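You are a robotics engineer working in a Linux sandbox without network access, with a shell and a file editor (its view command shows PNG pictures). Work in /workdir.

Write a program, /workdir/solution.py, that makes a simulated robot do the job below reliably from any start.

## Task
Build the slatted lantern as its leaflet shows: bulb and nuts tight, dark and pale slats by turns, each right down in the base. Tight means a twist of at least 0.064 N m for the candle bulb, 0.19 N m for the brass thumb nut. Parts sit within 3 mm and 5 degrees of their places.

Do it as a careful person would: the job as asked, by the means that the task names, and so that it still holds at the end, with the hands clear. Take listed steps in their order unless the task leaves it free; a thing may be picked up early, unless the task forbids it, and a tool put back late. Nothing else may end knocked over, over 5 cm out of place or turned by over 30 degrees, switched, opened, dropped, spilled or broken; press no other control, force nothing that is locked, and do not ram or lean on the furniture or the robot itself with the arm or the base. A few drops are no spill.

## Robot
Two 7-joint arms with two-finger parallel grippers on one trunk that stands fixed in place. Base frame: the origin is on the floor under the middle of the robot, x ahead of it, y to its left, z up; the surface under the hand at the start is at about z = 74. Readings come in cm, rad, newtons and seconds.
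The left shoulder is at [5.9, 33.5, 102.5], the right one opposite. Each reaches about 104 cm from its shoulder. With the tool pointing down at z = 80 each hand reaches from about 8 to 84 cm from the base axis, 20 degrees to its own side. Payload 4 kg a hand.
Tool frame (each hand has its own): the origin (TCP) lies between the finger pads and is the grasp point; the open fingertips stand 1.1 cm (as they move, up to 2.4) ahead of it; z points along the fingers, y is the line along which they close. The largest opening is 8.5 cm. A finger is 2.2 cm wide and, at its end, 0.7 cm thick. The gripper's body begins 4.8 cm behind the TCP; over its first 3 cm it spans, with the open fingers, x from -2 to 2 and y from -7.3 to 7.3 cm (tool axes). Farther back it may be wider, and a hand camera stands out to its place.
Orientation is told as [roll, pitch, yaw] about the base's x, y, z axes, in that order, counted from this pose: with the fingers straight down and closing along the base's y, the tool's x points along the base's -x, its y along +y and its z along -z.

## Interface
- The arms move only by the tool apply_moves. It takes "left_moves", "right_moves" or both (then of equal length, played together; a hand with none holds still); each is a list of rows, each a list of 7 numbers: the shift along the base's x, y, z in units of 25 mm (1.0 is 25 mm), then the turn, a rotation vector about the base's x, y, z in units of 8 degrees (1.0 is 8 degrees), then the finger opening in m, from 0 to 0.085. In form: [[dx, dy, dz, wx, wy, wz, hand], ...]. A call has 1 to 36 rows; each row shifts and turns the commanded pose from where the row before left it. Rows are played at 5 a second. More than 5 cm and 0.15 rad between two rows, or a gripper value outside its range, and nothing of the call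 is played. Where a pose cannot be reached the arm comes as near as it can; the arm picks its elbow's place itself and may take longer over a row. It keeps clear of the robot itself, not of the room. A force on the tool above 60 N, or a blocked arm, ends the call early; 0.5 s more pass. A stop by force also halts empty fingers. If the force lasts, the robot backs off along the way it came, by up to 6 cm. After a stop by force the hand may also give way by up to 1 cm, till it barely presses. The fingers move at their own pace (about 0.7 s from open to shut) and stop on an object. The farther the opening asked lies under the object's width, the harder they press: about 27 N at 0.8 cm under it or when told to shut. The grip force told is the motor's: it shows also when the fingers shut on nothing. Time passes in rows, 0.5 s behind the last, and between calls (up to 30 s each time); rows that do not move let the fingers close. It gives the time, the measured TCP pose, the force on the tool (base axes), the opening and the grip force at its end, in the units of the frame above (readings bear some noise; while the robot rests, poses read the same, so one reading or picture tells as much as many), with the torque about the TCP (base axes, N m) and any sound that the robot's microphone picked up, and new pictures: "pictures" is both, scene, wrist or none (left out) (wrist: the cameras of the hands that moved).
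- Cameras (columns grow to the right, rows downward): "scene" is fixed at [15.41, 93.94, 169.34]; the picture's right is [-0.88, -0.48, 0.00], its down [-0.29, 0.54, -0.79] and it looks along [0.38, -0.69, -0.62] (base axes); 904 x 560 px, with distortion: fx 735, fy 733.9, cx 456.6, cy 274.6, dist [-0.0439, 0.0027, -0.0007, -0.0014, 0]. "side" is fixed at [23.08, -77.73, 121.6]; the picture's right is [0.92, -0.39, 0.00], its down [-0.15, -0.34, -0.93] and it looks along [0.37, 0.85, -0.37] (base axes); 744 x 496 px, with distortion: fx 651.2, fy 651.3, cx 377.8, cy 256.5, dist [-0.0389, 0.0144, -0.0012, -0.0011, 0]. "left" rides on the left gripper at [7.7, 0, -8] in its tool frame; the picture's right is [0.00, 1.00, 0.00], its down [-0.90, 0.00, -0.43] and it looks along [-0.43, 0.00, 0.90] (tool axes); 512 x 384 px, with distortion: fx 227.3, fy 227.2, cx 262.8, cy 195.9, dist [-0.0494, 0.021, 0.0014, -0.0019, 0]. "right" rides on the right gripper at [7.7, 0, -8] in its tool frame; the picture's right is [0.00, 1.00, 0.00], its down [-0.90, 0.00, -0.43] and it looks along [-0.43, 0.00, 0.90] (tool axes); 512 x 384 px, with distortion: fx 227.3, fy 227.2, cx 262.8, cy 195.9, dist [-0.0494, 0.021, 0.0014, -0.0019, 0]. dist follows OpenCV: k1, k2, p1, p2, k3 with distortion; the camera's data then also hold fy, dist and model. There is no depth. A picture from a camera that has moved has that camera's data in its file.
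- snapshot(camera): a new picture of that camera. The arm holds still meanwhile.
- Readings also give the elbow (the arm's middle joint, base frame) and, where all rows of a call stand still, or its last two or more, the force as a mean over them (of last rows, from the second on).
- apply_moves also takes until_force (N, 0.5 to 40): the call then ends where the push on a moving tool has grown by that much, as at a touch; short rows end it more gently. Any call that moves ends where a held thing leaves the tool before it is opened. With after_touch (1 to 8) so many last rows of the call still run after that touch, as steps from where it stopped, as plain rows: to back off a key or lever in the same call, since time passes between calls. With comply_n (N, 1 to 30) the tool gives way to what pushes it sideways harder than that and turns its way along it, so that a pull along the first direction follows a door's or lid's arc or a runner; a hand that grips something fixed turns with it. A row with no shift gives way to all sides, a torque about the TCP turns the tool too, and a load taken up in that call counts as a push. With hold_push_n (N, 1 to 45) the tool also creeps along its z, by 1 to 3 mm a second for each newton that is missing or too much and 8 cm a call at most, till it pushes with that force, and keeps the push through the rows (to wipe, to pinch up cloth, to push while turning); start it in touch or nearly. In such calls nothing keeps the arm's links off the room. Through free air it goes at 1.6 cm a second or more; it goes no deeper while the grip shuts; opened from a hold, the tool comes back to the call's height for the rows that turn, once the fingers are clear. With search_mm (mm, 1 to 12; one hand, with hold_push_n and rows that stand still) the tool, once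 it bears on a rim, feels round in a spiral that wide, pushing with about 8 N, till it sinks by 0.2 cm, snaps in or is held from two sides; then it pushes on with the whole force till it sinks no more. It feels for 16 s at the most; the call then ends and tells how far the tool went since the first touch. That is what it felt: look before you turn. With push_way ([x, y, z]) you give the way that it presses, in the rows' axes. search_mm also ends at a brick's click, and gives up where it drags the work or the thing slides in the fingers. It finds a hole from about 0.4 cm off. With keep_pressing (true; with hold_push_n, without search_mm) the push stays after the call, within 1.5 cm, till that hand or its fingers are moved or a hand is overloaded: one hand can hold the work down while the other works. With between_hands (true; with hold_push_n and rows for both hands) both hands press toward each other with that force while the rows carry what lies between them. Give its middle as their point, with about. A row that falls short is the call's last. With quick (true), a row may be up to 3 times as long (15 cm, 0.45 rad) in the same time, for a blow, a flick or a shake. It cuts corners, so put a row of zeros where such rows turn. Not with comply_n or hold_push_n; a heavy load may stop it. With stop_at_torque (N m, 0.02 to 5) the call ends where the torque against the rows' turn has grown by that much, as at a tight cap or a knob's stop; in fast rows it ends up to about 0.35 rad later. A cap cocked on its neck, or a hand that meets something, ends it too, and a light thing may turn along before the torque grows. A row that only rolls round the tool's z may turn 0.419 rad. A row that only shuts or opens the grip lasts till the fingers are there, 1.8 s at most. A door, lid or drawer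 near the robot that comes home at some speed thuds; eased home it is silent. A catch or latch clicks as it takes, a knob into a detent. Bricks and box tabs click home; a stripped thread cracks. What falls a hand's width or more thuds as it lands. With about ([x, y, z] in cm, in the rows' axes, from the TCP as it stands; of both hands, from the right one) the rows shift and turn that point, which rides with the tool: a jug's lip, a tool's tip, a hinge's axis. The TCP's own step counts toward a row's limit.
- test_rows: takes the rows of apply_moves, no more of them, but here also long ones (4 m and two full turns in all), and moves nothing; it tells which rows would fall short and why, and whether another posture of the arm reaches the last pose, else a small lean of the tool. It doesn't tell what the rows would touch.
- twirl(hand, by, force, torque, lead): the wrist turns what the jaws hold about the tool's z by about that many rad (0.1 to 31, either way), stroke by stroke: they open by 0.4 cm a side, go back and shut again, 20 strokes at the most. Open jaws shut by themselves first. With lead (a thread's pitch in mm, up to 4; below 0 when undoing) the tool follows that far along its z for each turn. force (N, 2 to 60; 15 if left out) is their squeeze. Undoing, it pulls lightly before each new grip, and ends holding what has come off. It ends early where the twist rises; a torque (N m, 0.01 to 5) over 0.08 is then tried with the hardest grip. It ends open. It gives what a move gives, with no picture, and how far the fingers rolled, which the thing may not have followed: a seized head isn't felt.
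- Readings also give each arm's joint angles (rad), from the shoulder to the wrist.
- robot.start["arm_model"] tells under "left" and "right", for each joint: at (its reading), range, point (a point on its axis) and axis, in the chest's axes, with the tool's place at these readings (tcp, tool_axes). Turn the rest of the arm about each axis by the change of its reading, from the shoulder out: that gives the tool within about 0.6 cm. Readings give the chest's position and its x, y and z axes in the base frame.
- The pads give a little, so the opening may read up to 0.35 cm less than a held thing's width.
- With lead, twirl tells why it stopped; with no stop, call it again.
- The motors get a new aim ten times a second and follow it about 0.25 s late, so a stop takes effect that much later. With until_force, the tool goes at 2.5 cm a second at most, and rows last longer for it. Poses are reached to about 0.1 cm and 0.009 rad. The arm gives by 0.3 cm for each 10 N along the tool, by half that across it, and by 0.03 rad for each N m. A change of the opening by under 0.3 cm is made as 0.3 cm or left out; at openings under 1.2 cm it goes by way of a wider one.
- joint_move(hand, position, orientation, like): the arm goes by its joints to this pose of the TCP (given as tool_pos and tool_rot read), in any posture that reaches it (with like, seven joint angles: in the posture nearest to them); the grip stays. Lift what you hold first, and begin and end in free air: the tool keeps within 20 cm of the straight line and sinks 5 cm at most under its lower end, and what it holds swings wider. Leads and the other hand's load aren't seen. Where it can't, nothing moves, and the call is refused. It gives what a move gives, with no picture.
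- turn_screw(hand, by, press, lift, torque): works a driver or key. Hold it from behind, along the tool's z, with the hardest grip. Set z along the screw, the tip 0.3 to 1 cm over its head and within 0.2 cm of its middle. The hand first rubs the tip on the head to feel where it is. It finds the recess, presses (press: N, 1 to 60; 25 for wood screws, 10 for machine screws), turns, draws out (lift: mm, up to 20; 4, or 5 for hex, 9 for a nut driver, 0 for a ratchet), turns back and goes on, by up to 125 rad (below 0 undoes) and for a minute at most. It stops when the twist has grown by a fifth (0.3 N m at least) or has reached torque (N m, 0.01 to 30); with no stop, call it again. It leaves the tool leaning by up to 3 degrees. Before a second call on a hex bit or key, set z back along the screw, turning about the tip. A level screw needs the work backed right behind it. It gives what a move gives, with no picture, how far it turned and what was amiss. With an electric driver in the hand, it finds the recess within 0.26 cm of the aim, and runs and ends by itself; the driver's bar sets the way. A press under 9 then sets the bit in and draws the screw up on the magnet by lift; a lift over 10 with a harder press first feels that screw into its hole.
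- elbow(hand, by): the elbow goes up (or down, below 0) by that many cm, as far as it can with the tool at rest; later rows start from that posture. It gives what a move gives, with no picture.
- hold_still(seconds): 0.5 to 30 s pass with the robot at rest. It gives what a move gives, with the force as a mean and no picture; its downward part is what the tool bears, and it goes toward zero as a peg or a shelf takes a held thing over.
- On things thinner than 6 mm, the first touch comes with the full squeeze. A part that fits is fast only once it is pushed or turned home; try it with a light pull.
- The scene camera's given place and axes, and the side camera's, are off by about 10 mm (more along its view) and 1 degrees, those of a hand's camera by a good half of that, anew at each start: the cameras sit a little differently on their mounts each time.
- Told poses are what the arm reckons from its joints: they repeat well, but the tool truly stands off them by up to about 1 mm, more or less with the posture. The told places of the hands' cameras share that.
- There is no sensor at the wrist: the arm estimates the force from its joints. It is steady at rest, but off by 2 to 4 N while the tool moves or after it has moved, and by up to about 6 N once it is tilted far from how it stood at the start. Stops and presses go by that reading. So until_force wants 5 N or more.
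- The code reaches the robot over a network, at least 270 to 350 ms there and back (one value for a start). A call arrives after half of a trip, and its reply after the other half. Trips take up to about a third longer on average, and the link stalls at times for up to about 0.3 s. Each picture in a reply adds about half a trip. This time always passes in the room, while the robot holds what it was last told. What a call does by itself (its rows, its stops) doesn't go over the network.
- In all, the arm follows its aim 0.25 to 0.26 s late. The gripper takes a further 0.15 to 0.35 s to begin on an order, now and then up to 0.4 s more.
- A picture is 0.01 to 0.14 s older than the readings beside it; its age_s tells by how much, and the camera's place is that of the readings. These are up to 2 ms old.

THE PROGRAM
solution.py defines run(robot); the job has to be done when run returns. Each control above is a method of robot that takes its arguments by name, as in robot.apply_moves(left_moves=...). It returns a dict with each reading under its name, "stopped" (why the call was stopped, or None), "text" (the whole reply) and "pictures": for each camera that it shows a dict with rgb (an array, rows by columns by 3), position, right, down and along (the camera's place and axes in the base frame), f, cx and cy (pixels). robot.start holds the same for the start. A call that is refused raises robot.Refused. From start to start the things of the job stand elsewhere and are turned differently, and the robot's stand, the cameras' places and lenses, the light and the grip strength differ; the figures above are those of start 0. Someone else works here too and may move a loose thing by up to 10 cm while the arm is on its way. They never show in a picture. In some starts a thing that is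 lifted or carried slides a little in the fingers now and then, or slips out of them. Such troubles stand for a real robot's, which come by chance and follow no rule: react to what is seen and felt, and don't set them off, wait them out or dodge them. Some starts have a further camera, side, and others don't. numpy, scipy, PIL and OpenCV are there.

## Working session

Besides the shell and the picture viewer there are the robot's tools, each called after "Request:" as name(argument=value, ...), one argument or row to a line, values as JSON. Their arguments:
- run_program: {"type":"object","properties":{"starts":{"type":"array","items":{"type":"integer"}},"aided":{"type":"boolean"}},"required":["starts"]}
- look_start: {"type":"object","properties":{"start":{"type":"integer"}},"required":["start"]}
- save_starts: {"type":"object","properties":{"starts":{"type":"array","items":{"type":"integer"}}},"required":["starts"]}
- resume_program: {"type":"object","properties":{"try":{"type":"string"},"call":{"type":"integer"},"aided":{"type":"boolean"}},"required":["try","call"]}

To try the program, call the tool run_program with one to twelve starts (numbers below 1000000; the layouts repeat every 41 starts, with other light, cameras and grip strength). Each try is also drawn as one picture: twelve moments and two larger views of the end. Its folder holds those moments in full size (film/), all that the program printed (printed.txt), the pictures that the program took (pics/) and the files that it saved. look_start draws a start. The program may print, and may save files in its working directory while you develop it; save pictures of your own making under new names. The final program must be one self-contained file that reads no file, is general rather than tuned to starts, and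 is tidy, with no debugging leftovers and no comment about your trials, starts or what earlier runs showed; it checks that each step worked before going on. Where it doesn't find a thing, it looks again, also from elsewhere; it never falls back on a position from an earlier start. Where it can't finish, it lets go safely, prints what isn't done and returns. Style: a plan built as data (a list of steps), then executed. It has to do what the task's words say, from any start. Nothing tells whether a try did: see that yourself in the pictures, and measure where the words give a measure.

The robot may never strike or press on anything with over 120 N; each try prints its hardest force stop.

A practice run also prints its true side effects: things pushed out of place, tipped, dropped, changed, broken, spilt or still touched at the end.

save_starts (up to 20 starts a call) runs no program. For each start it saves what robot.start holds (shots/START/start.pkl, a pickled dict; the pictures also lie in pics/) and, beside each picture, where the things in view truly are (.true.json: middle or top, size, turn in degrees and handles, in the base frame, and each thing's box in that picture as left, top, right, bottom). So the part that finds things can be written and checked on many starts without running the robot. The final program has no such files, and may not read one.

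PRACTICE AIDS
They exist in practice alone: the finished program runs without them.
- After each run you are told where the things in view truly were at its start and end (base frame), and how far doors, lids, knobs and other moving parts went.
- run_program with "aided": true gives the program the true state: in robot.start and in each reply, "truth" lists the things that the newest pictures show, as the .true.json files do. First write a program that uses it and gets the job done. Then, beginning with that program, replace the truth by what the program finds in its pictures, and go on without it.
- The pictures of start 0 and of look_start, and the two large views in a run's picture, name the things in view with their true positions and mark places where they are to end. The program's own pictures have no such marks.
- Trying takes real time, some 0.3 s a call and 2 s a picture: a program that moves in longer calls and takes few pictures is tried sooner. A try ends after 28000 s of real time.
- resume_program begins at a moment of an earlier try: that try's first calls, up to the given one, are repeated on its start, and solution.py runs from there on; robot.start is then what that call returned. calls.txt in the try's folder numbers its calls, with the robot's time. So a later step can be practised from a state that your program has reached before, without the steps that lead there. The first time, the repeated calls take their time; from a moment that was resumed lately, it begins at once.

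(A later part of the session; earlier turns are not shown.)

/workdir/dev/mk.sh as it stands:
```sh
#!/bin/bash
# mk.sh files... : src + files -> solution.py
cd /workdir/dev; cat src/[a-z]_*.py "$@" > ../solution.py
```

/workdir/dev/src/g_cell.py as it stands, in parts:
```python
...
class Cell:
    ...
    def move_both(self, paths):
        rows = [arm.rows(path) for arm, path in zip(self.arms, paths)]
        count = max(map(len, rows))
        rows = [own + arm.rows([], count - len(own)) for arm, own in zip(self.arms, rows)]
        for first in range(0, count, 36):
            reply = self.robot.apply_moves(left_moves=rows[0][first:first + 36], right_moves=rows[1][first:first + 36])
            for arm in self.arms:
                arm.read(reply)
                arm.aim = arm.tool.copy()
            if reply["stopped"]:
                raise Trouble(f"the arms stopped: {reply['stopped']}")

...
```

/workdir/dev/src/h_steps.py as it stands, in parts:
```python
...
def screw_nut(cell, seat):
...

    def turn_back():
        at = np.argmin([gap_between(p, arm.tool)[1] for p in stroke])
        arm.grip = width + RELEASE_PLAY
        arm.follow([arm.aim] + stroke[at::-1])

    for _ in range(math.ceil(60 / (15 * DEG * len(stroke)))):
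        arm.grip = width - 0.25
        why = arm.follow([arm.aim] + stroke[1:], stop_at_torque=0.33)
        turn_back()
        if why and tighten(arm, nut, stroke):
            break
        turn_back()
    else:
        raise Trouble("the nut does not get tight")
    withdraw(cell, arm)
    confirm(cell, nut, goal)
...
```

```bash
cd /workdir/dev; export OMP_NUM_THREADS=1; ./mk.sh dbg.py; cat t13.py; (timeout 500 python t13.py 0 6 19 22 42 43 48 51 > /tmp/a.txt 2>&1 &); timeout 500 python t13.py 52 54 62 66 74 76 80 81 > /tmp/b.txt 2>&1; sleep 20; cat /tmp/a.txt /tmp/b.txt | cut -c1-260
```

```text
from off import *
TR=pickle.load(open('cache/bulbs.pkl','rb'))
for run in [r for r in RUNS if r.split('start')[1] in sys.argv[1:]]:
    V,L=survey2(run); tb=truth_bench(truth_of_run(run)); T0=time.time(); tb.loose(BULB)[0].place=TR[run]
    b=map_bench([V[:7],V[7:]]); T1=time.time(); take_stock(b,V); print(run,'%.0f %.0f s'%(T1-T0,time.time()-T1),end=' ')
    off=b.lantern[:3,3]-tb.lantern[:3,3]; last=None
    for q in b.fixtures+b.parts:
        k=q.kind; mid=q.middle(); T=[t for t in tb.parts+tb.fixtures if t.kind is k]
        t=min(T,key=lambda t:length(mid-t.middle())) if T else None; e=length(mid-t.middle()-off) if T else 9
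        if k in (HOLDER,BULB,NUT) or q.merit<.5 or e>.3: print(('' if k is last else k.name[-6:]+':')+f'{q.merit*100:.0f}',f'e{e*10:.1f}' if e<1 else ','.join(f'{v:.1f}' for v in mid-(0,tb.lantern[1,3]-1,0)),f't{tilt(q.place)/DEG:.0f}' if tilt(q.place)>2.5*DEG else '',end=';'); last=k
    print('' if len(b.parts)==20 and len(b.fixtures)==4 else 'MISSING',flush=True)
    pickle.dump((b.lantern,[(p.kind.name,p.place) for p in b.parts+b.fixtures]),open(f'cache/{run}.pkl','wb'))
006_start0 20 6 s holder:78 e0.8 ;e bulb:70 e0.5 t98;mb nut:83 79.2,-20.1,75.9 ;79 54.7,22.1,75.9 ;72 49.3,-6.1,74.9 ;56 49.6,15.2,75.3 t91;
006_start6 19 6 s holder:48 e1.2 ;e slat:46 e2.5 ;44 e1.2 ;e bulb:72 e1.3 ;mb nut:78 57.3,13.8,75.9 ;74 71.6,-21.9,75.9 ;73 55.2,-5.7,75.9 ;54 49.5,17.1,75.2 t91;
006_start19 19 5 s holder:70 e0.8 ;e bulb:71 e1.0 t47;mb nut:76 56.8,18.5,76.0 ;74 54.0,12.0,76.0 ;72 82.8,-20.4,76.0 ;67 51.4,-14.1,76.0 ;
006_start22 17 6 s holder:88 e0.6 ;e bulb:63 e0.6 t84;mb nut:81 81.6,-21.1,76.0 ;80 53.4,-7.6,76.0 ;77 54.0,11.9,76.0 ;77 54.0,17.9,76.0 ;
013_start42 18 5 s holder:81 e0.7 ;e slat:49 e2.0 ;38 e2.0 ;e bulb:69 e0.3 t97;mb nut:77 54.1,11.8,76.0 ;76 78.9,-23.3,76.0 ;75 49.6,-8.6,75.0 ;74 52.4,18.2,76.0 ;
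013_start43 19 5 s holder:76 e0.6 ;k slat:49 e0.9 ;e slat:48 e1.8 ;e bulb:72 e0.7 t99;mb nut:83 82.9,-18.3,76.0 ;78 53.7,23.0,76.0 ;71 57.5,-11.7,76.0 ;69 47.7,12.2,74.5 t4;
013_start48 19 5 s holder:68 e1.7 ;e slat:46 e2.3 ;44 e2.3 ;42 e0.6 ;e bulb:69 e1.2 t97;mb nut:75 52.4,19.3,75.9 ;74 54.0,11.9,75.9 ;73 52.0,-6.2,75.9 ;67 73.9,-16.0,75.9 ;
013_start51 22 5 s holder:53 e1.4 ;e bulb:73 e1.3 ;mb nut:79 54.1,11.9,75.9 ;75 82.7,-16.4,75.9 ;74 51.3,-10.2,75.9 ;74 52.0,21.7,75.9 ;
013_start52 19 5 s holder:81 e0.7 ;e slat:44 e1.7 ;e bulb:83 e0.2 ;mb nut:82 53.9,26.3,75.9 ;77 54.1,11.9,75.9 ;76 54.9,-8.9,75.9 ;76 81.8,-20.4,75.9 ;
013_start54 20 5 s holder:48 e0.8 ;e slat:43 e1.0 t3;38 e1.5 ;e bulb:70 e1.1 ;mb nut:75 51.8,12.3,75.9 ;73 51.3,20.6,75.9 ;70 81.3,-20.7,75.9 ;69 52.5,-14.2,75.9 ;
013_start62 19 5 s holder:51 e0.4 ;e slat:48 e1.9 ;41 e2.1 ;e bulb:85 e0.6 ;mb nut:81 70.8,-17.7,76.0 ;79 56.8,15.2,76.0 ;74 56.0,-11.7,76.0 ;67 49.6,22.5,75.2 t91;
013_start66 17 4 s holder:79 e0.4 ;e slat:44 e2.4 ;e bulb:81 e0.4 ;mb nut:79 77.2,-20.7,75.9 ;75 55.0,13.5,75.9 ;74 54.1,-9.9,75.9 ;74 54.1,18.1,75.9 ;
013_start74 18 7 s holder:83 e0.6 ;e bulb:72 e0.5 t97;mb nut:82 57.9,12.3,75.9 ;80 74.9,-21.8,75.9 ;78 54.4,25.5,75.9 ;77 55.3,-7.7,75.9 ;
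013_start76 18 7 s holder:81 e0.2 ;e slat:50 e1.5 ;e bulb:71 e0.4 t98;mb nut:82 59.5,16.6,76.0 ;81 52.1,-7.8,76.0 ;80 75.2,-22.9,76.0 ;78 54.0,12.0,76.0 ;
013_start80 20 5 s holder:82 e0.6 ;e bulb:75 e0.6 t96;mb nut:81 53.9,12.1,76.0 ;80 51.9,26.9,76.0 ;77 69.7,-21.3,76.0 ;76 49.2,-6.9,75.0 ;
013_start81 24 6 s holder:73 e0.7 ;k slat:39 e0.7 ;e slat:40 e1.7 ;e bulb:66 e0.2 t99;mb nut:72 54.0,11.9,76.2 ;72 78.7,-21.3,76.2 ;71 54.6,23.9,76.2 ;69 49.4,-7.8,75.2 ;
```

Request:
run_program(
  starts=[9,12,13,15],
)

```text
start 9: the program ran to its end; ended at 3870 s after 1523 calls; force stops 0; side effects: none; picture: runs/016_start9/film.png
truly, at the start (base frame, cm): brass collar middle [73.3, 16.3, 75.9], turned 69.0 degrees; opal shade middle [62.0, 15.0, 80.7], turned -173.0 degrees; top frame middle [72.5, 33.0, 76.9], turned -90.0 degrees; corner sleeve middle [58.5, 40.0, 81.7], turned -90.0 degrees; corner sleeve middle [58.5, 34.5, 81.7], turned -90.0 degrees; corner sleeve middle [58.5, 29.0, 81.7], turned -90.0 degrees; corner sleeve middle [58.5, 23.5, 81.7], turned -90.0 degrees; dark slat middle [56.0, -21.3, 84.4], turned 0.0 degrees; pale slat middle [65.0, -26.3, 84.4], turned 0.0 degrees; dark slat middle [56.0, -31.3, 84.4], turned 0.0 degrees; pale slat middle [56.0, -26.3, 84.4], turned 0.0 degrees; dark slat middle [65.0, -36.3, 84.4], turned 0.0 degrees; pale slat middle [65.0, -21.3, 84.4], turned 0.0 degrees; dark slat middle [65.0, -31.3, 84.4], turned 0.0 degrees; pale slat middle [56.0, -36.3, 84.4], turned 0.0 degrees; candle bulb middle [61.5, -13.5, 79.8], turned -90.0 degrees
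truly, at the end (base frame, cm): brass collar middle [67.0, 1.0, 78.3], turned 24.0 degrees; opal shade middle [67.1, 1.0, 83.4], turned -157.0 degrees; top frame middle [67.0, 1.0, 91.1], turned -90.0 degrees; corner sleeve middle [61.1, -4.8, 84.1], turned -109.0 degrees; corner sleeve middle [61.3, 6.8, 84.1], turned -98.0 degrees; corner sleeve middle [72.7, -4.9, 84.1], turned -123.0 degrees; corner sleeve middle [72.8, 6.7, 84.1], turned -90.0 degrees; dark slat middle [69.0, 6.8, 85.0], turned 0.0 degrees; pale slat middle [65.1, 6.8, 85.0], turned 0.0 degrees; dark slat middle [65.1, -4.9, 85.0], turned 0.0 degrees; pale slat middle [68.9, -4.9, 85.0], turned 0.0 degrees; dark slat middle [61.2, 2.8, 85.0], turned 90.0 degrees; pale slat middle [72.8, 2.8, 85.0], turned 90.0 degrees; dark slat middle [72.8, -1.0, 85.0], turned 90.0 degrees; pale slat middle [61.2, -1.0, 85.0], turned 90.0 degrees; candle bulb middle [67.0, 0.9, 83.0], turned -72.0 degrees
screw the far left nut tight: the nut does not get tight
screw the far right nut tight: the nut does not get tight
screw the far right nut tight: the nut does not get tight
screw the far right nut tight: the nut does not get tight
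screw the near left nut tight: the nut does not get tight
pale slat into the far side: the right arm stopped: the arm fell short
pale slat into the far side: the right arm stopped: the arm fell short
pale slat into the far side: the pale slat is not seen in its place
The lantern is built.
END call 1523 t=3870.0 real 10684 pics 325

start 12: the program ran to its end; ended at 2948 s after 1262 calls; force stops 0; side effects: none; picture: runs/016_start12/film.png
truly, at the start (base frame, cm): brass collar middle [70.2, 22.8, 75.9], turned -145.0 degrees; opal shade middle [62.5, 21.0, 80.7], turned -90.0 degrees; top frame middle [72.5, 38.0, 76.9], turned -90.0 degrees; corner sleeve middle [58.5, 45.0, 81.7], turned -90.0 degrees; corner sleeve middle [58.5, 39.5, 81.7], turned -90.0 degrees; corner sleeve middle [58.5, 34.0, 81.7], turned -90.0 degrees; corner sleeve middle [58.5, 28.5, 81.7], turned -90.0 degrees; dark slat middle [56.0, -16.3, 84.4], turned 0.0 degrees; pale slat middle [65.0, -21.3, 84.4], turned 0.0 degrees; dark slat middle [56.0, -26.3, 84.4], turned 0.0 degrees; pale slat middle [56.0, -21.3, 84.4], turned 0.0 degrees; dark slat middle [65.0, -31.3, 84.4], turned 0.0 degrees; pale slat middle [65.0, -16.3, 84.4], turned 0.0 degrees; dark slat middle [65.0, -26.3, 84.4], turned 0.0 degrees; pale slat middle [56.0, -31.3, 84.4], turned 0.0 degrees; candle bulb middle [61.5, -8.5, 79.8], turned -90.0 degrees
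truly, at the end (base frame, cm): brass collar middle [67.0, 5.9, 78.3], turned -26.0 degrees; opal shade middle [67.0, 5.9, 83.4], turned -139.0 degrees; top frame middle [67.0, 5.9, 91.1], turned 179.0 degrees; corner sleeve middle [61.1, 0.1, 84.1], turned -154.0 degrees; corner sleeve middle [61.2, 11.8, 84.1], turned -99.0 degrees; corner sleeve middle [72.7, 0.1, 84.1], turned -122.0 degrees; corner sleeve middle [72.8, 11.7, 84.1], turned -106.0 degrees; dark slat middle [72.7, 4.0, 85.0], turned -91.0 degrees; pale slat middle [65.1, 11.7, 85.0], turned 0.0 degrees; dark slat middle [65.1, 0.1, 85.0], turned 0.0 degrees; pale slat middle [68.9, 0.1, 85.0], turned -1.0 degrees; dark slat middle [61.1, 7.8, 85.0], turned 90.0 degrees; pale slat middle [72.8, 7.8, 85.0], turned 90.0 degrees; dark slat middle [68.9, 11.7, 85.0], turned -1.0 degrees; pale slat middle [56.4, -21.5, 78.6], turned -2.0 degrees; candle bulb middle [66.9, 5.9, 83.0], turned -58.0 degrees
nut onto the far right rod: the left hand did not get hold of the thumb nut
nut onto the far right rod: the left arm stopped: stopped in row 6 (left hand): the held thing left the tool; the commanded pose is now the measured one
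nut onto the far right rod: the left arm stopped: stopped in row 5 (left hand): the held thing left the tool; the commanded pose is now the measured one
screw the near left nut tight: the nut does not get tight
dark slat into the right side: the right arm stopped: the arm fell short
pale slat into the near side: the right arm stopped: stopped in row 6 (right hand): the held thing left the tool; the commanded pose is now the measured one
pale slat into the near side: the pale slat cannot be taken as it lies
pale slat into the near side: the pale slat cannot be taken as it lies
pale slat into the near side: the pale slat cannot be taken as it lies
Not done: pale slat into the near side; hands clear
END call 1262 t=2947.4 real 7018 pics 330

start 13: the program ran to its end; ended at 2867 s after 1190 calls; force stops 0; side effects: none; picture: runs/016_start13/film.png
truly, at the start (base frame, cm): brass collar middle [71.7, 30.1, 75.9], turned -98.0 degrees; opal shade middle [53.4, 43.2, 80.7], turned 168.0 degrees; top frame middle [72.5, 43.0, 76.9], turned -90.0 degrees; corner sleeve middle [58.5, 50.0, 81.7], turned -90.0 degrees; corner sleeve middle [58.5, 44.5, 81.7], turned -90.0 degrees; corner sleeve middle [58.5, 39.0, 81.7], turned -90.0 degrees; corner sleeve middle [58.5, 33.5, 81.7], turned -90.0 degrees; dark slat middle [56.0, -11.3, 84.4], turned 0.0 degrees; pale slat middle [65.0, -16.3, 84.4], turned 0.0 degrees; dark slat middle [56.0, -21.3, 84.4], turned 0.0 degrees; pale slat middle [56.0, -16.3, 84.4], turned 0.0 degrees; dark slat middle [65.0, -26.3, 84.4], turned 0.0 degrees; pale slat middle [65.0, -11.3, 84.4], turned 0.0 degrees; dark slat middle [65.0, -21.3, 84.4], turned 0.0 degrees; pale slat middle [56.0, -26.3, 84.4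], turned 0.0 degrees; candle bulb middle [61.5, -3.5, 79.8], turned -90.0 degrees
truly, at the end (base frame, cm): brass collar middle [67.1, 11.0, 78.3], turned -145.0 degrees; opal shade middle [67.1, 11.0, 83.4], turned 168.0 degrees; top frame middle [67.0, 11.0, 91.1], turned 180.0 degrees; corner sleeve middle [61.3, 16.8, 84.1], turned -121.0 degrees; corner sleeve middle [61.2, 5.2, 84.1], turned -120.0 degrees; corner sleeve middle [72.9, 5.2, 84.1], turned -103.0 degrees; corner sleeve middle [72.9, 16.7, 84.1], turned -92.0 degrees; dark slat middle [72.8, 9.1, 85.0], turned -90.0 degrees; pale slat middle [69.0, 5.2, 85.0], turned -1.0 degrees; dark slat middle [69.0, 16.7, 85.0], turned 1.0 degrees; pale slat middle [65.1, 16.8, 85.0], turned 0.0 degrees; dark slat middle [61.2, 12.8, 85.0], turned 90.0 degrees; pale slat middle [72.8, 12.8, 85.0], turned 90.0 degrees; dark slat middle [65.2, 5.1, 85.0], turned 0.0 degrees; pale slat middle [61.2, 9.1, 85.0], turned 90.0 degrees; candle bulb middle [67.0, 10.9, 83.0], turned -57.0 degrees
screw the near left nut tight: the nut does not get tight
screw the near right nut tight: the nut does not get tight
pale slat into the far side: the right arm stopped: the arm fell short
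pale slat into the right side: the right arm stopped: the arm fell short
The lantern is built.
END call 1190 t=2867.3 real 7724 pics 275

start 15: the program ran to its end; ended at 2117 s after 907 calls; force stops 0; side effects: none; picture: runs/016_start15/film.png
truly, at the start (base frame, cm): brass collar middle [72.9, 19.2, 75.9], turned 87.0 degrees; opal shade middle [51.9, 13.7, 80.7], turned -4.0 degrees; top frame middle [72.5, 33.0, 76.9], turned -90.0 degrees; corner sleeve middle [58.5, 40.0, 81.7], turned -90.0 degrees; corner sleeve middle [58.5, 34.5, 81.7], turned -90.0 degrees; corner sleeve middle [58.5, 29.0, 81.7], turned -90.0 degrees; corner sleeve middle [58.5, 23.5, 81.7], turned -90.0 degrees; dark slat middle [56.0, -21.3, 84.4], turned 0.0 degrees; pale slat middle [65.0, -26.3, 84.4], turned 0.0 degrees; dark slat middle [56.0, -31.3, 84.4], turned 0.0 degrees; pale slat middle [56.0, -26.3, 84.4], turned 0.0 degrees; dark slat middle [65.0, -36.3, 84.4], turned 0.0 degrees; pale slat middle [65.0, -21.3, 84.4], turned 0.0 degrees; dark slat middle [65.0, -31.3, 84.4], turned 0.0 degrees; pale slat middle [56.0, -36.3, 84.4], turned 0.0 degrees; candle bulb middle [61.5, -13.5, 79.8], turned -90.0 degrees
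truly, at the end (base frame, cm): brass collar middle [67.1, 1.0, 78.3], turned 56.0 degrees; opal shade middle [67.1, 1.0, 83.4], turned -3.0 degrees; top frame middle [67.0, 1.0, 91.1], turned -90.0 degrees; corner sleeve middle [61.1, -4.8, 84.1], turned -109.0 degrees; corner sleeve middle [61.2, 6.8, 84.1], turned -97.0 degrees; corner sleeve middle [72.7, -4.7, 84.1], turned -121.0 degrees; corner sleeve middle [72.8, 6.8, 84.1], turned -90.0 degrees; dark slat middle [56.0, -21.2, 84.4], turned 0.0 degrees; pale slat middle [65.0, -26.2, 84.4], turned 0.0 degrees; dark slat middle [56.0, -31.2, 84.4], turned 0.0 degrees; pale slat middle [56.0, -26.2, 84.4], turned 0.0 degrees; dark slat middle [65.0, -36.2, 84.4], turned 0.0 degrees; pale slat middle [65.0, -21.2, 84.4], turned 0.0 degrees; dark slat middle [65.0, -31.2, 84.4], turned 0.0 degrees; pale slat middle [56.0, -36.2, 84.4], turned 0.0 degrees; candle bulb middle [67.0, 1.0, 83.0], turned -133.0 degrees
screw the far left nut tight: the nut does not get tight
nut onto the near right rod: the thumb nut is not seen in its place
nut onto the near right rod: no thumb nut is in sight
nut onto the near right rod: no thumb nut is in sight
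nut onto the near right rod: no thumb nut is in sight
Not done: nut onto the near right rod; screw the near right nut tight; dark slat into the far side; dark slat into the left side; dark slat into the right side;
END call 907 t=2117.2 real 5211 pics 196
```

```bash
cd /workdir/dev; for s in 9 12 13 15; do echo == $s; grep "^STEP" ../runs/016_start$s/log.txt | sed -E 's/STEP //; s/call //; s/real //' | awk '{printf "%s:%s,%s,%s  ", $1,$2,$3,$4}'; echo; done; ls ../runs/016_start9 | head -20; cat ../runs/016_start9/printed.txt | tail -20 | cut -c1-300
```

```text
== 9
0:0,t=0.0,0:  1:22,t=37.7,101:  2:48,t=112.9,200:  3:70,t=154.7,261:  4:76,t=266.2,520:  5:100,t=314.1,592:  6:122,t=351.4,656:  7:148,t=408.4,769:  8:175,t=459.0,915:  9:202,t=524.5,1121:  10:226,t=572.0,1226:  11:250,t=619.5,1311:  12:524,t=1325.3,3401:  13:549,t=1369.5,3459:  14:923,t=2534.5,6252:  15:945,t=2572.3,6321:  16:1114,t=2947.2,7642:  17:1139,t=3003.9,7751:  18:1213,t=3215.8,8663:  19:1235,t=3271.2,8806:  20:1258,t=3325.5,8925:  21:1281,t=3363.9,9020:  22:1305,t=3417.2,9148:  23:1453,t=3716.4,10341:  24:1476,t=3767.7,10474:  25:1498,t=3804.8,10561:  26:1521,t=3857.4,10672:  
== 12
0:0,t=0.0,0:  1:21,t=30.4,97:  2:44,t=114.5,204:  3:62,t=150.3,255:  4:68,t=275.3,522:  5:92,t=324.0,593:  6:119,t=376.6,686:  7:144,t=431.9,789:  8:170,t=480.3,943:  9:200,t=548.4,1162:  10:231,t=609.7,1353:  11:261,t=666.5,1563:  12:405,t=1033.5,2853:  13:534,t=1277.4,3134:  14:730,t=1710.1,4205:  15:752,t=1752.9,4257:  16:885,t=2116.9,5073:  17:919,t=2186.0,5209:  18:957,t=2314.8,5606:  19:979,t=2368.7,5714:  20:1008,t=2428.7,5849:  21:1064,t=2542.6,6242:  22:1090,t=2600.8,6353:  23:1124,t=2677.9,6601:  24:1151,t=2737.3,6730:  25:1177,t=2778.1,6812:  26:1260,t=2941.0,7013:  27:1260,t=2941.0,7013:  
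== 13
0:0,t=0.0,0:  1:21,t=28.2,93:  2:44,t=100.8,192:  3:63,t=138.1,247:  4:69,t=275.9,557:  5:92,t=322.5,627:  6:117,t=368.2,748:  7:144,t=424.1,859:  8:167,t=463.3,934:  9:199,t=533.8,1113:  10:229,t=579.9,1251:  11:251,t=617.0,1322:  12:350,t=887.9,2464:  13:374,t=929.8,2529:  14:507,t=1337.8,3689:  15:529,t=1374.3,3743:  16:738,t=1869.3,4951:  17:761,t=1905.7,5001:  18:907,t=2255.7,6142:  19:930,t=2317.0,6268:  20:958,t=2376.2,6399:  21:984,t=2432.8,6505:  22:1017,t=2494.9,6635:  23:1073,t=2615.7,6997:  24:1093,t=2660.1,7102:  25:1164,t=2807.6,7604:  26:1188,t=2855.0,7713:  
== 15
0:0,t=0.0,0:  1:21,t=28.3,96:  2:52,t=109.2,223:  3:71,t=148.0,277:  4:77,t=256.6,526:  5:102,t=307.5,599:  6:128,t=355.7,701:  7:154,t=411.3,794:  8:181,t=467.8,981:  9:209,t=532.3,1184:  10:244,t=593.1,1329:  11:268,t=638.0,1412:  12:591,t=1317.7,3629:  13:613,t=1364.4,3697:  14:702,t=1665.8,4403:  15:724,t=1709.8,4461:  16:806,t=1908.9,4993:  17:905,t=2107.8,5204:  18:905,t=2107.8,5204:  
calls.txt
film
film.png
log.txt
moves.txt
pics
printed.txt
sight_023.pkl
sight_025.pkl
sight_031.pkl
sight_034.pkl
sight_042.pkl
sight_046.pkl
sight_050.pkl
sight_052.pkl
sight_059.pkl
sight_062.pkl
sight_068.pkl
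sight_074.pkl
sight_077.pkl
screw the far left nut tight: the nut does not get tight
screw the far right nut tight: the nut does not get tight
screw the far right nut tight: the nut does not get tight
screw the far right nut tight: the nut does not get tight
screw the near left nut tight: the nut does not get tight
pale slat into the far side: the right arm stopped: the arm fell short
pale slat into the far side: the right arm stopped: the arm fell short
pale slat into the far side: the pale slat is not seen in its place
The lantern is built.
END call 1523 t=3870.0 real 10684 pics 325
```

View /workdir/runs/016_start9/film.png

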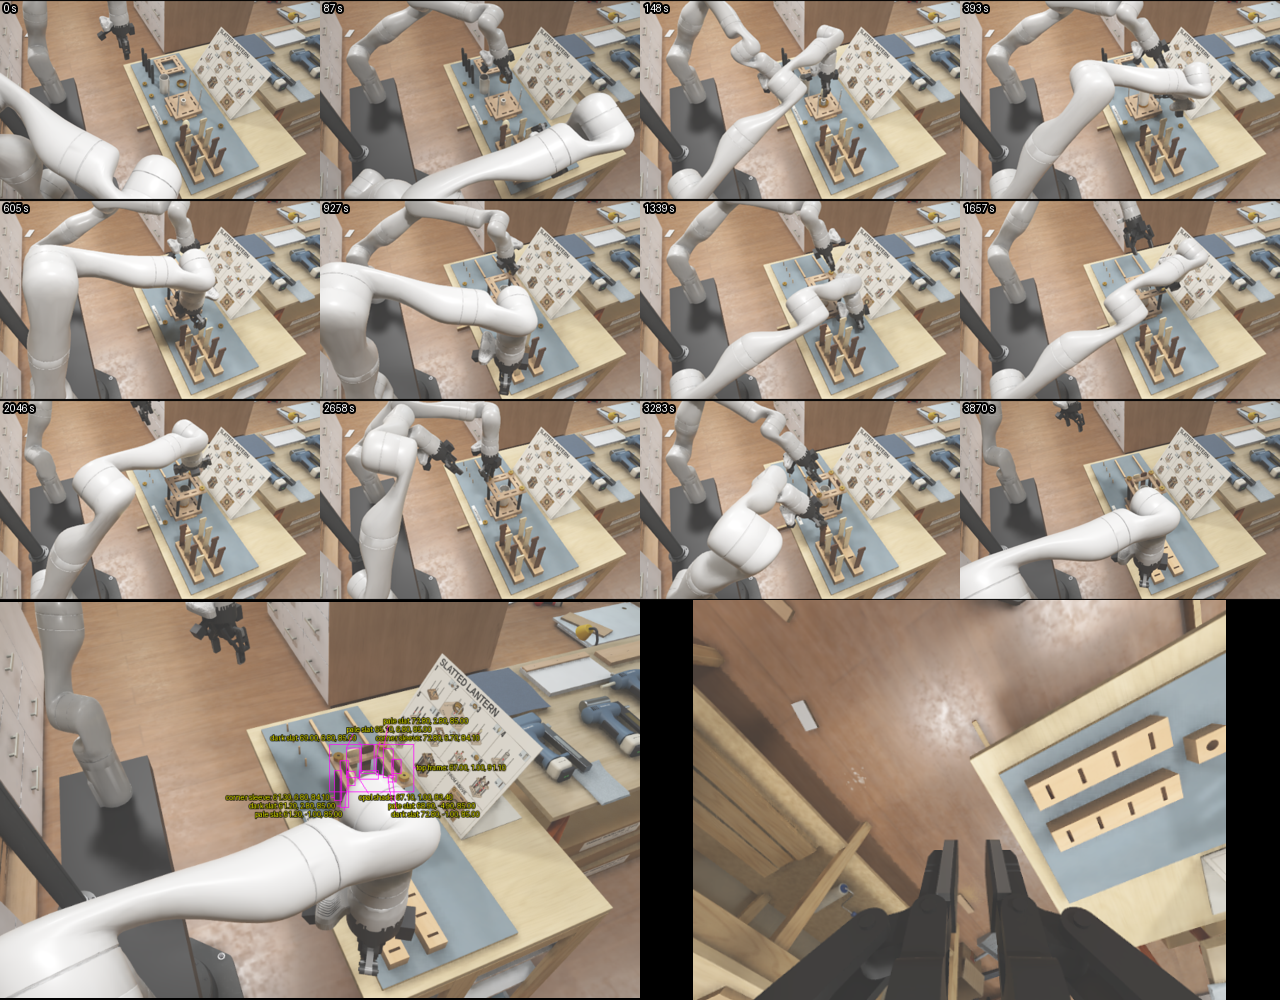

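```bash
cd /workdir/dev; ./lg 016_start9 10 12 | head -150
```

```text
STEP 10 call 226 t=572.0 real 1226: nut onto the far left rod
 pick 226 left [53.56 13.36 77.94] yaw 0 lean 15 open 4.2 cost 0.22
 sight 229 l nut: [54.03 13.4 75.19] ax [0. 0.] hd 0.0 moved [0.03 0.04 0.] 0.0deg merit 0.83 seen 1.00
 sight 231 l nut: [54.01 13.42 75.19] ax [0.1 0.] hd 0.0 moved [-0.01 0.02 -0.] 0.1deg merit 0.74 seen 1.00
 sight 238 l nut: [72.76 6.77 95.3] ax [0.9 0.4] hd 0.1 moved [-0.04 -0.01 -0.01] 0.9deg merit 0.73 seen 1.00
 watch 240 [65.27 -6.47 105.76] yaw 60 lean 35
 sight 243 lr nut: [72.79 6.64 92.75] ax [1.1 0.2] hd 0.2 moved [0.03 0.11 0.06] 0.3deg merit 0.74 seen 1.27 | top frame off [0.06 0.03 0.] -0.0
 steer 243 x0 miss [-0.03 -0.05 -0.16] ax [1.13 0.2] tool [72.44 6.54 95.48] yaw 0 lean 15
 lower 244 short 0.18 miss [0.03 0.06] f [-0.8 5.8 4.5] op 2.56 
 sight 246 lr nut: [72.82 6.68 92.15] ax [1.1 0.4] hd 0.2 moved [-0.03 -0.07 -0.08] 0.2deg merit 0.75 seen 1.30 | top frame off [0.05 0.05 0.] 0.0
 sight 250 lr nut: [72.91 6.69 92.11] ax [0.3 0.1] hd 0.2 moved [0.1 -0. 0.06] 0.3deg merit 0.74 seen 1.85 | top frame off [0.05 0.04 0.01] 0.0
STEP 11 call 250 t=619.5 real 1311: screw the far left nut tight
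 stroke left 9 [72.41 6.29 94.57] yaw -135 lean 20
 twist 325 0.021 op 3.28
 tighten -> False
screw the far left nut tight: the nut does not get tight
 RECOVER 348
 survey lantern [67.01 0.9 77.59] ax [0. 0.] hd -0.0
 stroke left 9 [72.41 6.29 94.57] yaw -135 lean 20
 twist 400 0.075 op 3.36
 tighten -> False
 twist 444 -0.085 op 3.28
 twist 450 0.052 op 2.52
 twist 453 0.069 op 2.56
 twist 461 0.045 op 2.39
 tighten -> False
 twist 473 0.018 op 3.23
 twist 476 0.237 op 2.39
 twist 480 0.151 op 2.52
 twist 490 0.178 op 2.35
 tighten -> False
 twist 502 -0.099 op 3.23
 twist 508 0.129 op 2.48
 twist 519 0.229 op 2.39
 twist 521 -0.291 op 3.32
 tighten -> True
 sight 524 lr nut: [72.88 6.65 91.51] ax [-0.2 -0.1] hd 0.2 moved [0.06 -0.04 -0.08] 0.3deg merit 0.79 seen 2.00 | top frame off [-0.02 0.02 0.01] -0.3
STEP 12 call 524 t=1325.3 real 3401: nut onto the far right rod
```

```bash
cd /workdir/dev; sed -n '/^25[0-9] /,/^345 /p' ../runs/016_start9/moves.txt | sed -E 's/apply_moves/am/; s/\[ +/[/g; s/  +/ /g; s/ q \[[^]]*\]//; s/stop_at_torque/sat/' | cut -c1-230 | head -100
```

```text
250 snap right 99
251 t=625.8 am r 20 [54.9 -25.71 104.36] yaw -161 lean 17 f [-0.3, 0.3, 1.1] tq [-0.05, -0.03, -0.07] op 8.53 sq 0.0 
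252 t=630.6 am r 19 [44.97 -43.91 102.99] yaw -30 lean 0 f [-0.1, 0.0, -1.0] tq [0.03, -0.11, -0.01] op 8.53 sq 0.1 
253 t=637.8 am l 31 [72.37 6.33 97.53] yaw -135 lean 20 f [-1.1, 2.1, -1.4] tq [-0.15, -0.35, -0.12] op 3.44 sq 0.1 
254 t=639.0 am l 2 [72.49 6.34 96.67] yaw -135 lean 20 f [0.1, 4.0, -0.6] tq [-0.5, -0.22, -0.12] op 3.44 sq 0.1 
255 t=640.8 am l 3 {'until_force': 12} [72.44 6.21 94.45] yaw -135 lean 20 f [-0.1, 2.1, -1.0] tq [-0.38, -0.1, -0.11] op 3.44 sq 0.0 
256 t=641.8 am l 1 [72.48 6.31 94.62] yaw -135 lean 20 f [-0.5, 2.4, 0.3] tq [-0.49, -0.06, -0.21] op 3.44 sq 0.0 
257 t=648.1 am l 19 {'sat': 0.33} [72.82 7.33 94.56] yaw 90 lean 20 f [-2.5, 2.6, -1.3] tq [-0.42, -0.04, -0.01] op 2.56 sq 17.0 
258 t=653.3 am l 20 [72.42 6.26 94.66] yaw -135 lean 20 f [-1.1, 1.9, -0.7] tq [-0.16, -0.22, 0.07] op 3.23 sq 0.0 
259 t=654.5 am l 2 [72.43 6.29 94.59] yaw -135 lean 20 f [-0.6, 2.4, -0.7] tq [-0.23, -0.15, 0.08] op 3.23 sq 0.0 
260 t=659.8 am l 19 {'sat': 0.33} [72.85 7.4 94.59] yaw 90 lean 20 f [0.6, 3.8, -1.6] tq [-0.28, -0.15, 0.05] op 2.56 sq 17.5 
261 t=665.0 am l 20 [72.47 6.33 94.61] yaw -135 lean 20 f [-0.8, 2.6, -1.6] tq [-0.18, -0.26, -0.06] op 3.28 sq 0.1 
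262 t=666.2 am l 2 [72.45 6.31 94.6 ] yaw -135 lean 20 f [-0.2, 2.3, -0.9] tq [-0.16, -0.24, -0.04] op 3.28 sq 0.1 
263 t=671.5 am l 19 {'sat': 0.33} [72.85 7.37 94.61] yaw 90 lean 20 f [0.8, 2.9, -2.0] tq [-0.23, -0.2, -0.18] op 2.56 sq 17.5 
264 t=676.7 am l 20 [72.44 6.35 94.61] yaw -135 lean 20 f [0.6, 4.3, -1.3] tq [-0.75, -0.23, -0.15] op 3.28 sq 0.0 
265 t=678.0 am l 2 [72.42 6.32 94.62] yaw -135 lean 20 f [0.4, 4.7, -1.6] tq [-0.71, -0.28, -0.2] op 3.28 sq 0.2 
266 t=685.6 am l 19 {'sat': 0.33} [72.85 7.38 94.59] yaw 90 lean 20 f [1.6, 4.4, -0.7] tq [-0.33, -0.18, 0.08] op 2.56 sq 17.7 
267 t=690.8 am l 20 [72.4 6.28 94.6 ] yaw -135 lean 20 f [-0.7, 3.8, -2.1] tq [-0.52, -0.36, -0.17] op 3.28 sq 0.0 
268 t=692.1 am l 2 [72.44 6.31 94.63] yaw -135 lean 20 f [-0.6, 4.1, -1.4] tq [-0.63, -0.33, -0.2] op 3.28 sq 0.1 
269 t=697.9 am l 19 {'sat': 0.33} [72.84 7.37 94.6 ] yaw 90 lean 20 f [0.9, 4.0, -1.3] tq [-0.16, -0.13, -0.04] op 2.52 sq 16.6 
270 t=703.1 am l 20 [72.44 6.28 94.64] yaw -135 lean 20 f [-0.8, 4.1, -0.8] tq [-0.49, -0.24, -0.23] op 3.28 sq 0.1 
271 t=704.4 am l 2 [72.44 6.31 94.62] yaw -135 lean 20 f [-0.8, 4.2, -0.9] tq [-0.47, -0.22, -0.24] op 3.28 sq 0.0 
272 t=710.8 am l 19 {'sat': 0.33} [72.83 7.38 94.63] yaw 90 lean 20 f [1.7, 3.2, -0.3] tq [-0.26, -0.12, 0.03] op 2.35 sq 16.8 
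273 t=716.1 am l 20 [72.47 6.32 94.59] yaw -135 lean 20 f [-1.7, 4.1, -2.0] tq [-0.57, -0.45, -0.16] op 3.32 sq 0.1 
274 t=717.3 am l 2 [72.47 6.35 94.6 ] yaw -135 lean 20 f [-1.8, 4.1, -2.1] tq [-0.58, -0.45, -0.17] op 3.32 sq 0.0 
275 t=723.5 am l 19 {'sat': 0.33} [72.81 7.36 94.58] yaw 90 lean 20 f [1.7, 3.2, -0.6] tq [-0.38, -0.11, -0.08] op 2.35 sq 17.8 
276 t=728.8 am l 20 [72.4 6.31 94.65] yaw -135 lean 20 f [-0.5, 4.2, -1.3] tq [-0.43, -0.12, -0.2] op 3.32 sq 0.1 
277 t=730.0 am l 2 [72.4 6.33 94.61] yaw -135 lean 20 f [0.4, 3.1, -1.5] tq [-0.35, -0.07, -0.03] op 3.32 sq 0.0 
278 t=735.3 am l 19 {'sat': 0.33} [72.85 7.39 94.6 ] yaw 90 lean 20 f [0.0, 4.6, -1.1] tq [-0.32, -0.45, 0.13] op 2.35 sq 17.6 
279 t=740.5 am l 20 [72.4 6.32 94.6 ] yaw -135 lean 20 f [-0.6, 2.0, 0.7] tq [-0.24, -0.27, 0.0] op 3.32 sq 0.0 
280 t=741.7 am l 2 [72.41 6.33 94.59] yaw -135 lean 20 f [-0.4, 2.6, -0.8] tq [-0.34, -0.24, -0.02] op 3.32 sq 0.0 
281 t=746.9 am l 19 {'sat': 0.33} [72.84 7.37 94.58] yaw 90 lean 20 f [-0.6, 4.6, -0.2] tq [-0.19, -0.35, 0.05] op 2.35 sq 17.7 
282 t=752.1 am l 20 [72.38 6.22 94.55] yaw -135 lean 20 f [0.5, 4.1, 0.3] tq [-0.68, 0.07, 0.08] op 3.32 sq 0.0 
283 t=753.4 am l 2 [72.43 6.34 94.61] yaw -135 lean 20 f [-0.9, 3.4, -1.2] tq [-0.56, -0.35, 0.05] op 3.32 sq 0.0 
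284 t=758.6 am l 19 {'sat': 0.33} [72.83 7.38 94.6 ] yaw 90 lean 20 f [1.8, 4.7, -1.0] tq [-0.35, 0.02, 0.08] op 2.35 sq 17.4 
285 t=763.8 am l 20 [72.46 6.28 94.59] yaw -135 lean 20 f [-0.4, 3.2, -0.1] tq [-0.4, -0.11, -0.01] op 3.32 sq 0.1 
286 t=765.1 am l 2 [72.39 6.33 94.6 ] yaw -135 lean 20 f [-0.9, 2.7, -1.3] tq [-0.26, -0.13, 0.08] op 3.32 sq 0.2 
287 t=769.9 am l 19 {'sat': 0.33} [72.86 7.4 94.56] yaw 90 lean 20 f [0.9, 4.8, 0.1] tq [-0.28, -0.24, -0.04] op 2.35 sq 17.5 
288 t=775.1 am l 20 [72.42 6.28 94.62] yaw -135 lean 20 f [-0.7, 2.4, -1.6] tq [-0.42, -0.41, -0.04] op 3.32 sq 0.0 
289 t=776.4 am l 2 [72.43 6.29 94.58] yaw -135 lean 20 f [0.1, 3.3, -1.4] tq [-0.48, -0.32, -0.01] op 3.32 sq 0.0 
290 t=781.4 am l 19 {'sat': 0.33} [72.83 7.37 94.55] yaw 90 lean 20 f [-0.4, 5.1, -1.3] tq [-0.35, -0.24, 0.02] op 2.35 sq 17.2 
291 t=786.6 am l 20 [72.43 6.32 94.63] yaw -135 lean 20 f [-0.7, 3.4, 0.3] tq [-0.51, -0.32, -0.02] op 3.32 sq 0.0 
292 t=787.9 am l 2 [72.43 6.33 94.61] yaw -135 lean 20 f [-0.7, 3.3, 0.3] tq [-0.49, -0.31, -0.02] op 3.32 sq 0.0 
293 t=792.9 am l 19 {'sat': 0.33} [72.83 7.38 94.6 ] yaw 90 lean 20 f [-0.3, 3.7, -0.5] tq [-0.18, -0.3, 0.17] op 2.35 sq 17.5 
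294 t=798.2 am l 20 [72.43 6.34 94.61] yaw -135 lean 20 f [-0.5, 3.8, -0.7] tq [-0.45, -0.22, -0.09] op 3.32 sq 0.0 
295 t=799.4 am l 2 [72.43 6.38 94.61] yaw -135 lean 20 f [-0.8, 3.8, -0.9] tq [-0.42, -0.26, -0.09] op 3.32 sq 0.0 
296 t=804.8 am l 19 {'sat': 0.33} [72.79 7.35 94.6 ] yaw 90 lean 20 f [-2.9, 3.6, 0.1] tq [-0.09, -0.1, -0.03] op 2.35 sq 17.2 
297 t=810.1 am l 20 [72.47 6.28 94.72] yaw -135 lean 20 f [0.1, 4.6, -1.1] tq [-0.58, -0.01, -0.02] op 3.32 sq 0.0 
298 t=811.3 am l 2 [72.44 6.29 94.62] yaw -135 lean 20 f [0.8, 4.0, -1.6] tq [-0.51, 0.06, 0.01] op 3.32 sq 0.0 
299 t=816.6 am l 19 {'sat': 0.33} [72.83 7.36 94.62] yaw 90 lean 20 f [0.4, 3.1, -1.8] tq [-0.5, -0.07, -0.03] op 2.35 sq 17.6 
300 t=822.0 am l 20 [72.39 6.35 94.57] yaw -135 lean 20 f [-0.4, 2.3, -0.1] tq [-0.34, -0.22, -0.07] op 3.32 sq 0.1 
301 t=823.3 am l 2 [72.39 6.37 94.61] yaw -135 lean 20 f [-0.4, 2.2, -0.3] tq [-0.33, -0.23, -0.07] op 3.32 sq 0.0 
302 t=828.5 am l 19 {'sat': 0.33} [72.82 7.4 94.55] yaw 90 lean 20 f [1.2, 5.5, -0.7] tq [-0.52, -0.12, 0.11] op 2.35 sq 18.2 
303 t=833.7 am l 20 [72.45 6.33 94.68] yaw -135 lean 20 f [-0.9, 3.2, -0.1] tq [-0.51, -0.34, -0.03] op 3.32 sq 0.1 
304 t=835.0 am l 2 [72.44 6.32 94.62] yaw -135 lean 20 f [-0.7, 3.6, -0.6] tq [-0.51, -0.21, -0.03] op 3.32 sq 0.0 
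305 t=841.5 am l 19 {'sat': 0.33} [72.85 7.39 94.65] yaw 90 lean 20 f [2.3, 3.9, 1.5] tq [-0.38, -0.04, -0.18] op 2.52 sq 17.0 
306 t=846.6 am l 20 [72.44 6.33 94.6 ] yaw -135 lean 20 f [0.4, 3.3, -1.3] tq [-0.37, -0.18, -0.09] op 3.23 sq 0.0 
307 t=847.8 am l 2 [72.44 6.32 94.6 ] yaw -135 lean 20 f [-0.1, 3.3, -1.9] tq [-0.44, -0.23, -0.01] op 3.23 sq 0.0 
308 t=854.0 am l 19 {'sat': 0.33} [72.87 7.37 94.65] yaw 90 lean 20 f [-0.2, 5.1, 1.6] tq [-0.32, -0.08, -0.03] op 2.52 sq 17.1 
309 t=859.2 am l 20 [72.45 6.31 94.64] yaw -135 lean 20 f [-1.4, 2.4, -2.0] tq [-0.48, -0.37, -0.03] op 3.36 sq 0.1 
310 t=860.5 am l 2 [72.45 6.32 94.61] yaw -135 lean 20 f [-1.2, 2.6, -2.0] tq [-0.5, -0.34, -0.01] op 3.36 sq 0.1 
311 t=866.7 am l 19 {'sat': 0.33} [72.87 7.36 94.65] yaw 90 lean 20 f [1.8, 6.4, 2.7] tq [-0.41, 0.07, 0.07] op 2.52 sq 17.3 
312 t=871.9 am l 20 [72.46 6.31 94.61] yaw -135 lean 20 f [0.8, 2.7, -0.9] tq [-0.32, 0.04, 0.06] op 3.36 sq 0.0 
313 t=873.2 am l 2 [72.45 6.34 94.61] yaw -135 lean 20 f [0.8, 3.0, -0.2] tq [-0.34, 0.03, 0.01] op 3.36 sq 0.0 
314 t=879.7 am l 19 {'sat': 0.33} [72.86 7.37 94.67] yaw 90 lean 20 f [-0.7, 2.1, 0.2] tq [-0.28, -0.19, 0.22] op 2.52 sq 19.4 
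315 t=885.1 am l 20 [72.49 6.27 94.73] yaw -135 lean 20 f [0.0, 3.2, 0.8] tq [-0.45, -0.15, -0.11] op 3.36 sq 0.0 
316 t=886.3 am l 2 [72.47 6.27 94.61] yaw -135 lean 20 f [-0.1, 3.4, -0.2] tq [-0.48, -0.2, -0.1] op 3.36 sq 0.1 
317 t=893.2 am l 19 {'sat': 0.33} [72.87 7.36 94.64] yaw 90 lean 20 f [2.2, 4.4, -0.7] tq [-0.46, -0.07, -0.03] op 2.52 sq 17.6 
318 t=898.5 am l 20 [72.41 6.38 94.61] yaw -135 lean 20 f [0.8, 2.8, -1.4] tq [-0.28, -0.15, 0.1] op 3.36 sq 0.1 
319 t=899.7 am l 2 [72.41 6.38 94.62] yaw -135 lean 20 f [0.8, 2.5, -1.0] tq [-0.28, -0.1, 0.19] op 3.32 sq 0.1 
320 t=905.5 am l 19 {'sat': 0.33} [72.87 7.36 94.65] yaw 90 lean 20 f [0.4, 1.6, 2.1] tq [-0.25, -0.12, 0.15] op 2.52 sq 17.8 
321 t=910.5 am l 20 [72.44 6.35 94.61] yaw -135 lean 20 f [1.0, 3.2, -1.2] tq [-0.32, 0.06, -0.18] op 3.32 sq 0.1 
322 t=911.7 am l 2 [72.43 6.36 94.6 ] yaw -135 lean 20 f [1.0, 2.8, -0.9] tq [-0.27, 0.05, -0.16] op 3.32 sq 0.1 
323 t=915.1 am l 19 {'sat': 0.33} [72.22 6.64 94.54] yaw -176 lean 20 f [1.6, 4.0, -0.8] tq [-0.56, -0.03, 0.02] op 2.48 sq 19.2 stopped in row 8 (left hand): the torque grew by the amount asked; the commanded pose is now the meas
324 t=917.8 am l 8 [72.32 6.35 94.62] yaw -135 lean 20 f [0.3, 3.3, -0.2] tq [-0.45, -0.33, 0.03] op 3.28 sq 0.2 
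325 t=919.1 hold_still l 0 {'seconds': 0.5} [72.32 6.33 94.61] yaw -135 lean 20 f [0.1, 3.2, -0.1] tq [-0.47, -0.34, 0.04] op 3.28 sq 0.1 
325 t=919.1 hold_still r 0 {'seconds': 0.5} [44.99 -43.93 102.98] yaw -30 lean 0 f [0.6, 0.3, 0.3] tq [0.14, -0.03, -0.06] op 8.53 sq 0.1 
326 t=920.5 am l 1 [72.37 6.26 94.61] yaw -135 lean 20 f [2.2, 1.1, -1.2] tq [-0.37, -0.44, -0.01] op 2.52 sq 26.8 
327 t=921.6 am l 1 [72.33 6.27 94.61] yaw -138 lean 20 f [-0.3, 2.0, 0.4] tq [-0.25, -0.17, 0.16] op 2.52 sq 28.0 
328 t=922.6 am l 1 [72.37 6.36 94.61] yaw -142 lean 20 f [2.2, 3.1, -1.3] tq [-0.38, 0.11, 0.07] op 2.56 sq 28.3 
329 t=923.6 am l 1 [72.3 6.35 94.6 ] yaw -146 lean 20 f [-0.1, 3.3, -1.3] tq [-0.65, -0.47, -0.22] op 2.56 sq 28.9 
330 t=924.7 am l 1 [72.31 6.4 94.6 ] yaw -150 lean 20 f [0.3, 3.5, -1.3] tq [-0.77, -0.17, -0.08] op 2.56 sq 28.2 
331 t=925.7 am l 1 [72.25 6.4 94.61] yaw -153 lean 20 f [0.9, 3.7, -1.8] tq [-0.41, -0.18, -0.07] op 2.52 sq 27.7 
332 t=926.8 am l 1 [72.23 6.44 94.6 ] yaw -157 lean 20 f [-0.3, 4.9, -0.2] tq [-0.65, -0.27, -0.12] op 2.52 sq 26.9 
333 t=927.8 am l 1 [72.22 6.5 94.59] yaw -161 lean 20 f [1.7, 2.7, -1.1] tq [-0.24, -0.08, -0.04] op 2.48 sq 25.6 
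334 t=928.8 am l 1 [72.22 6.54 94.59] yaw -165 lean 20 f [1.0, 3.3, -1.0] tq [-0.13, -0.21, -0.17] op 2.39 sq 24.8 
335 t=929.9 am l 1 [72.19 6.57 94.58] yaw -168 lean 20 f [-1.8, 6.2, -0.4] tq [-0.7, -0.41, -0.09] op 2.35 sq 23.3 
336 t=930.9 am l 1 [72.19 6.61 94.58] yaw -172 lean 20 f [0.9, 3.0, -0.2] tq [-0.42, -0.07, 0.17] op 2.39 sq 23.4 
337 t=931.9 am l 1 [72.2 6.65 94.6 ] yaw -176 lean 20 f [-1.0, 3.8, -2.4] tq [-0.43, -0.38, 0.14] op 2.44 sq 25.3 
338 t=933.0 am l 1 [72.17 6.69 94.59] yaw -179 lean 20 f [-1.0, 4.6, -0.9] tq [-0.68, -0.32, 0.16] op 2.48 sq 26.0 
339 t=934.0 am l 1 [72.21 6.73 94.59] yaw 177 lean 20 f [0.4, 4.4, -0.4] tq [-0.78, -0.31, 0.14] op 2.48 sq 26.8 
340 t=935.0 am l 1 [72.24 6.77 94.58] yaw 173 lean 20 f [-0.3, 3.1, -0.9] tq [-0.47, -0.33, -0.01] op 2.52 sq 27.9 
341 t=936.1 am l 1 [72.26 6.79 94.57] yaw 169 lean 20 f [0.6, 3.3, -1.2] tq [-0.62, -0.22, 0.14] op 2.56 sq 28.7 
342 t=937.1 am l 1 [72.27 6.83 94.57] yaw 165 lean 20 f [0.7, 3.2, -1.0] tq [-0.54, -0.31, -0.14] op 2.56 sq 28.6 
343 t=938.1 am l 1 [72.29 6.88 94.57] yaw 162 lean 20 f [-0.6, 4.2, -0.8] tq [-0.63, -0.29, 0.01] op 2.56 sq 28.0 
344 t=939.3 am l 1 [72.31 6.91 94.57] yaw 158 lean 20 f [-0.7, 3.2, -0.5] tq [-0.51, -0.36, -0.15] op 2.52 sq 28.3 
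345 t=940.3 am l 1 [72.31 6.95 94.56] yaw 154 lean 20 f [0.4, 4.4, 0.2] tq [-0.71, -0.1, -0.23] op 2.52 sq 26.9 
```

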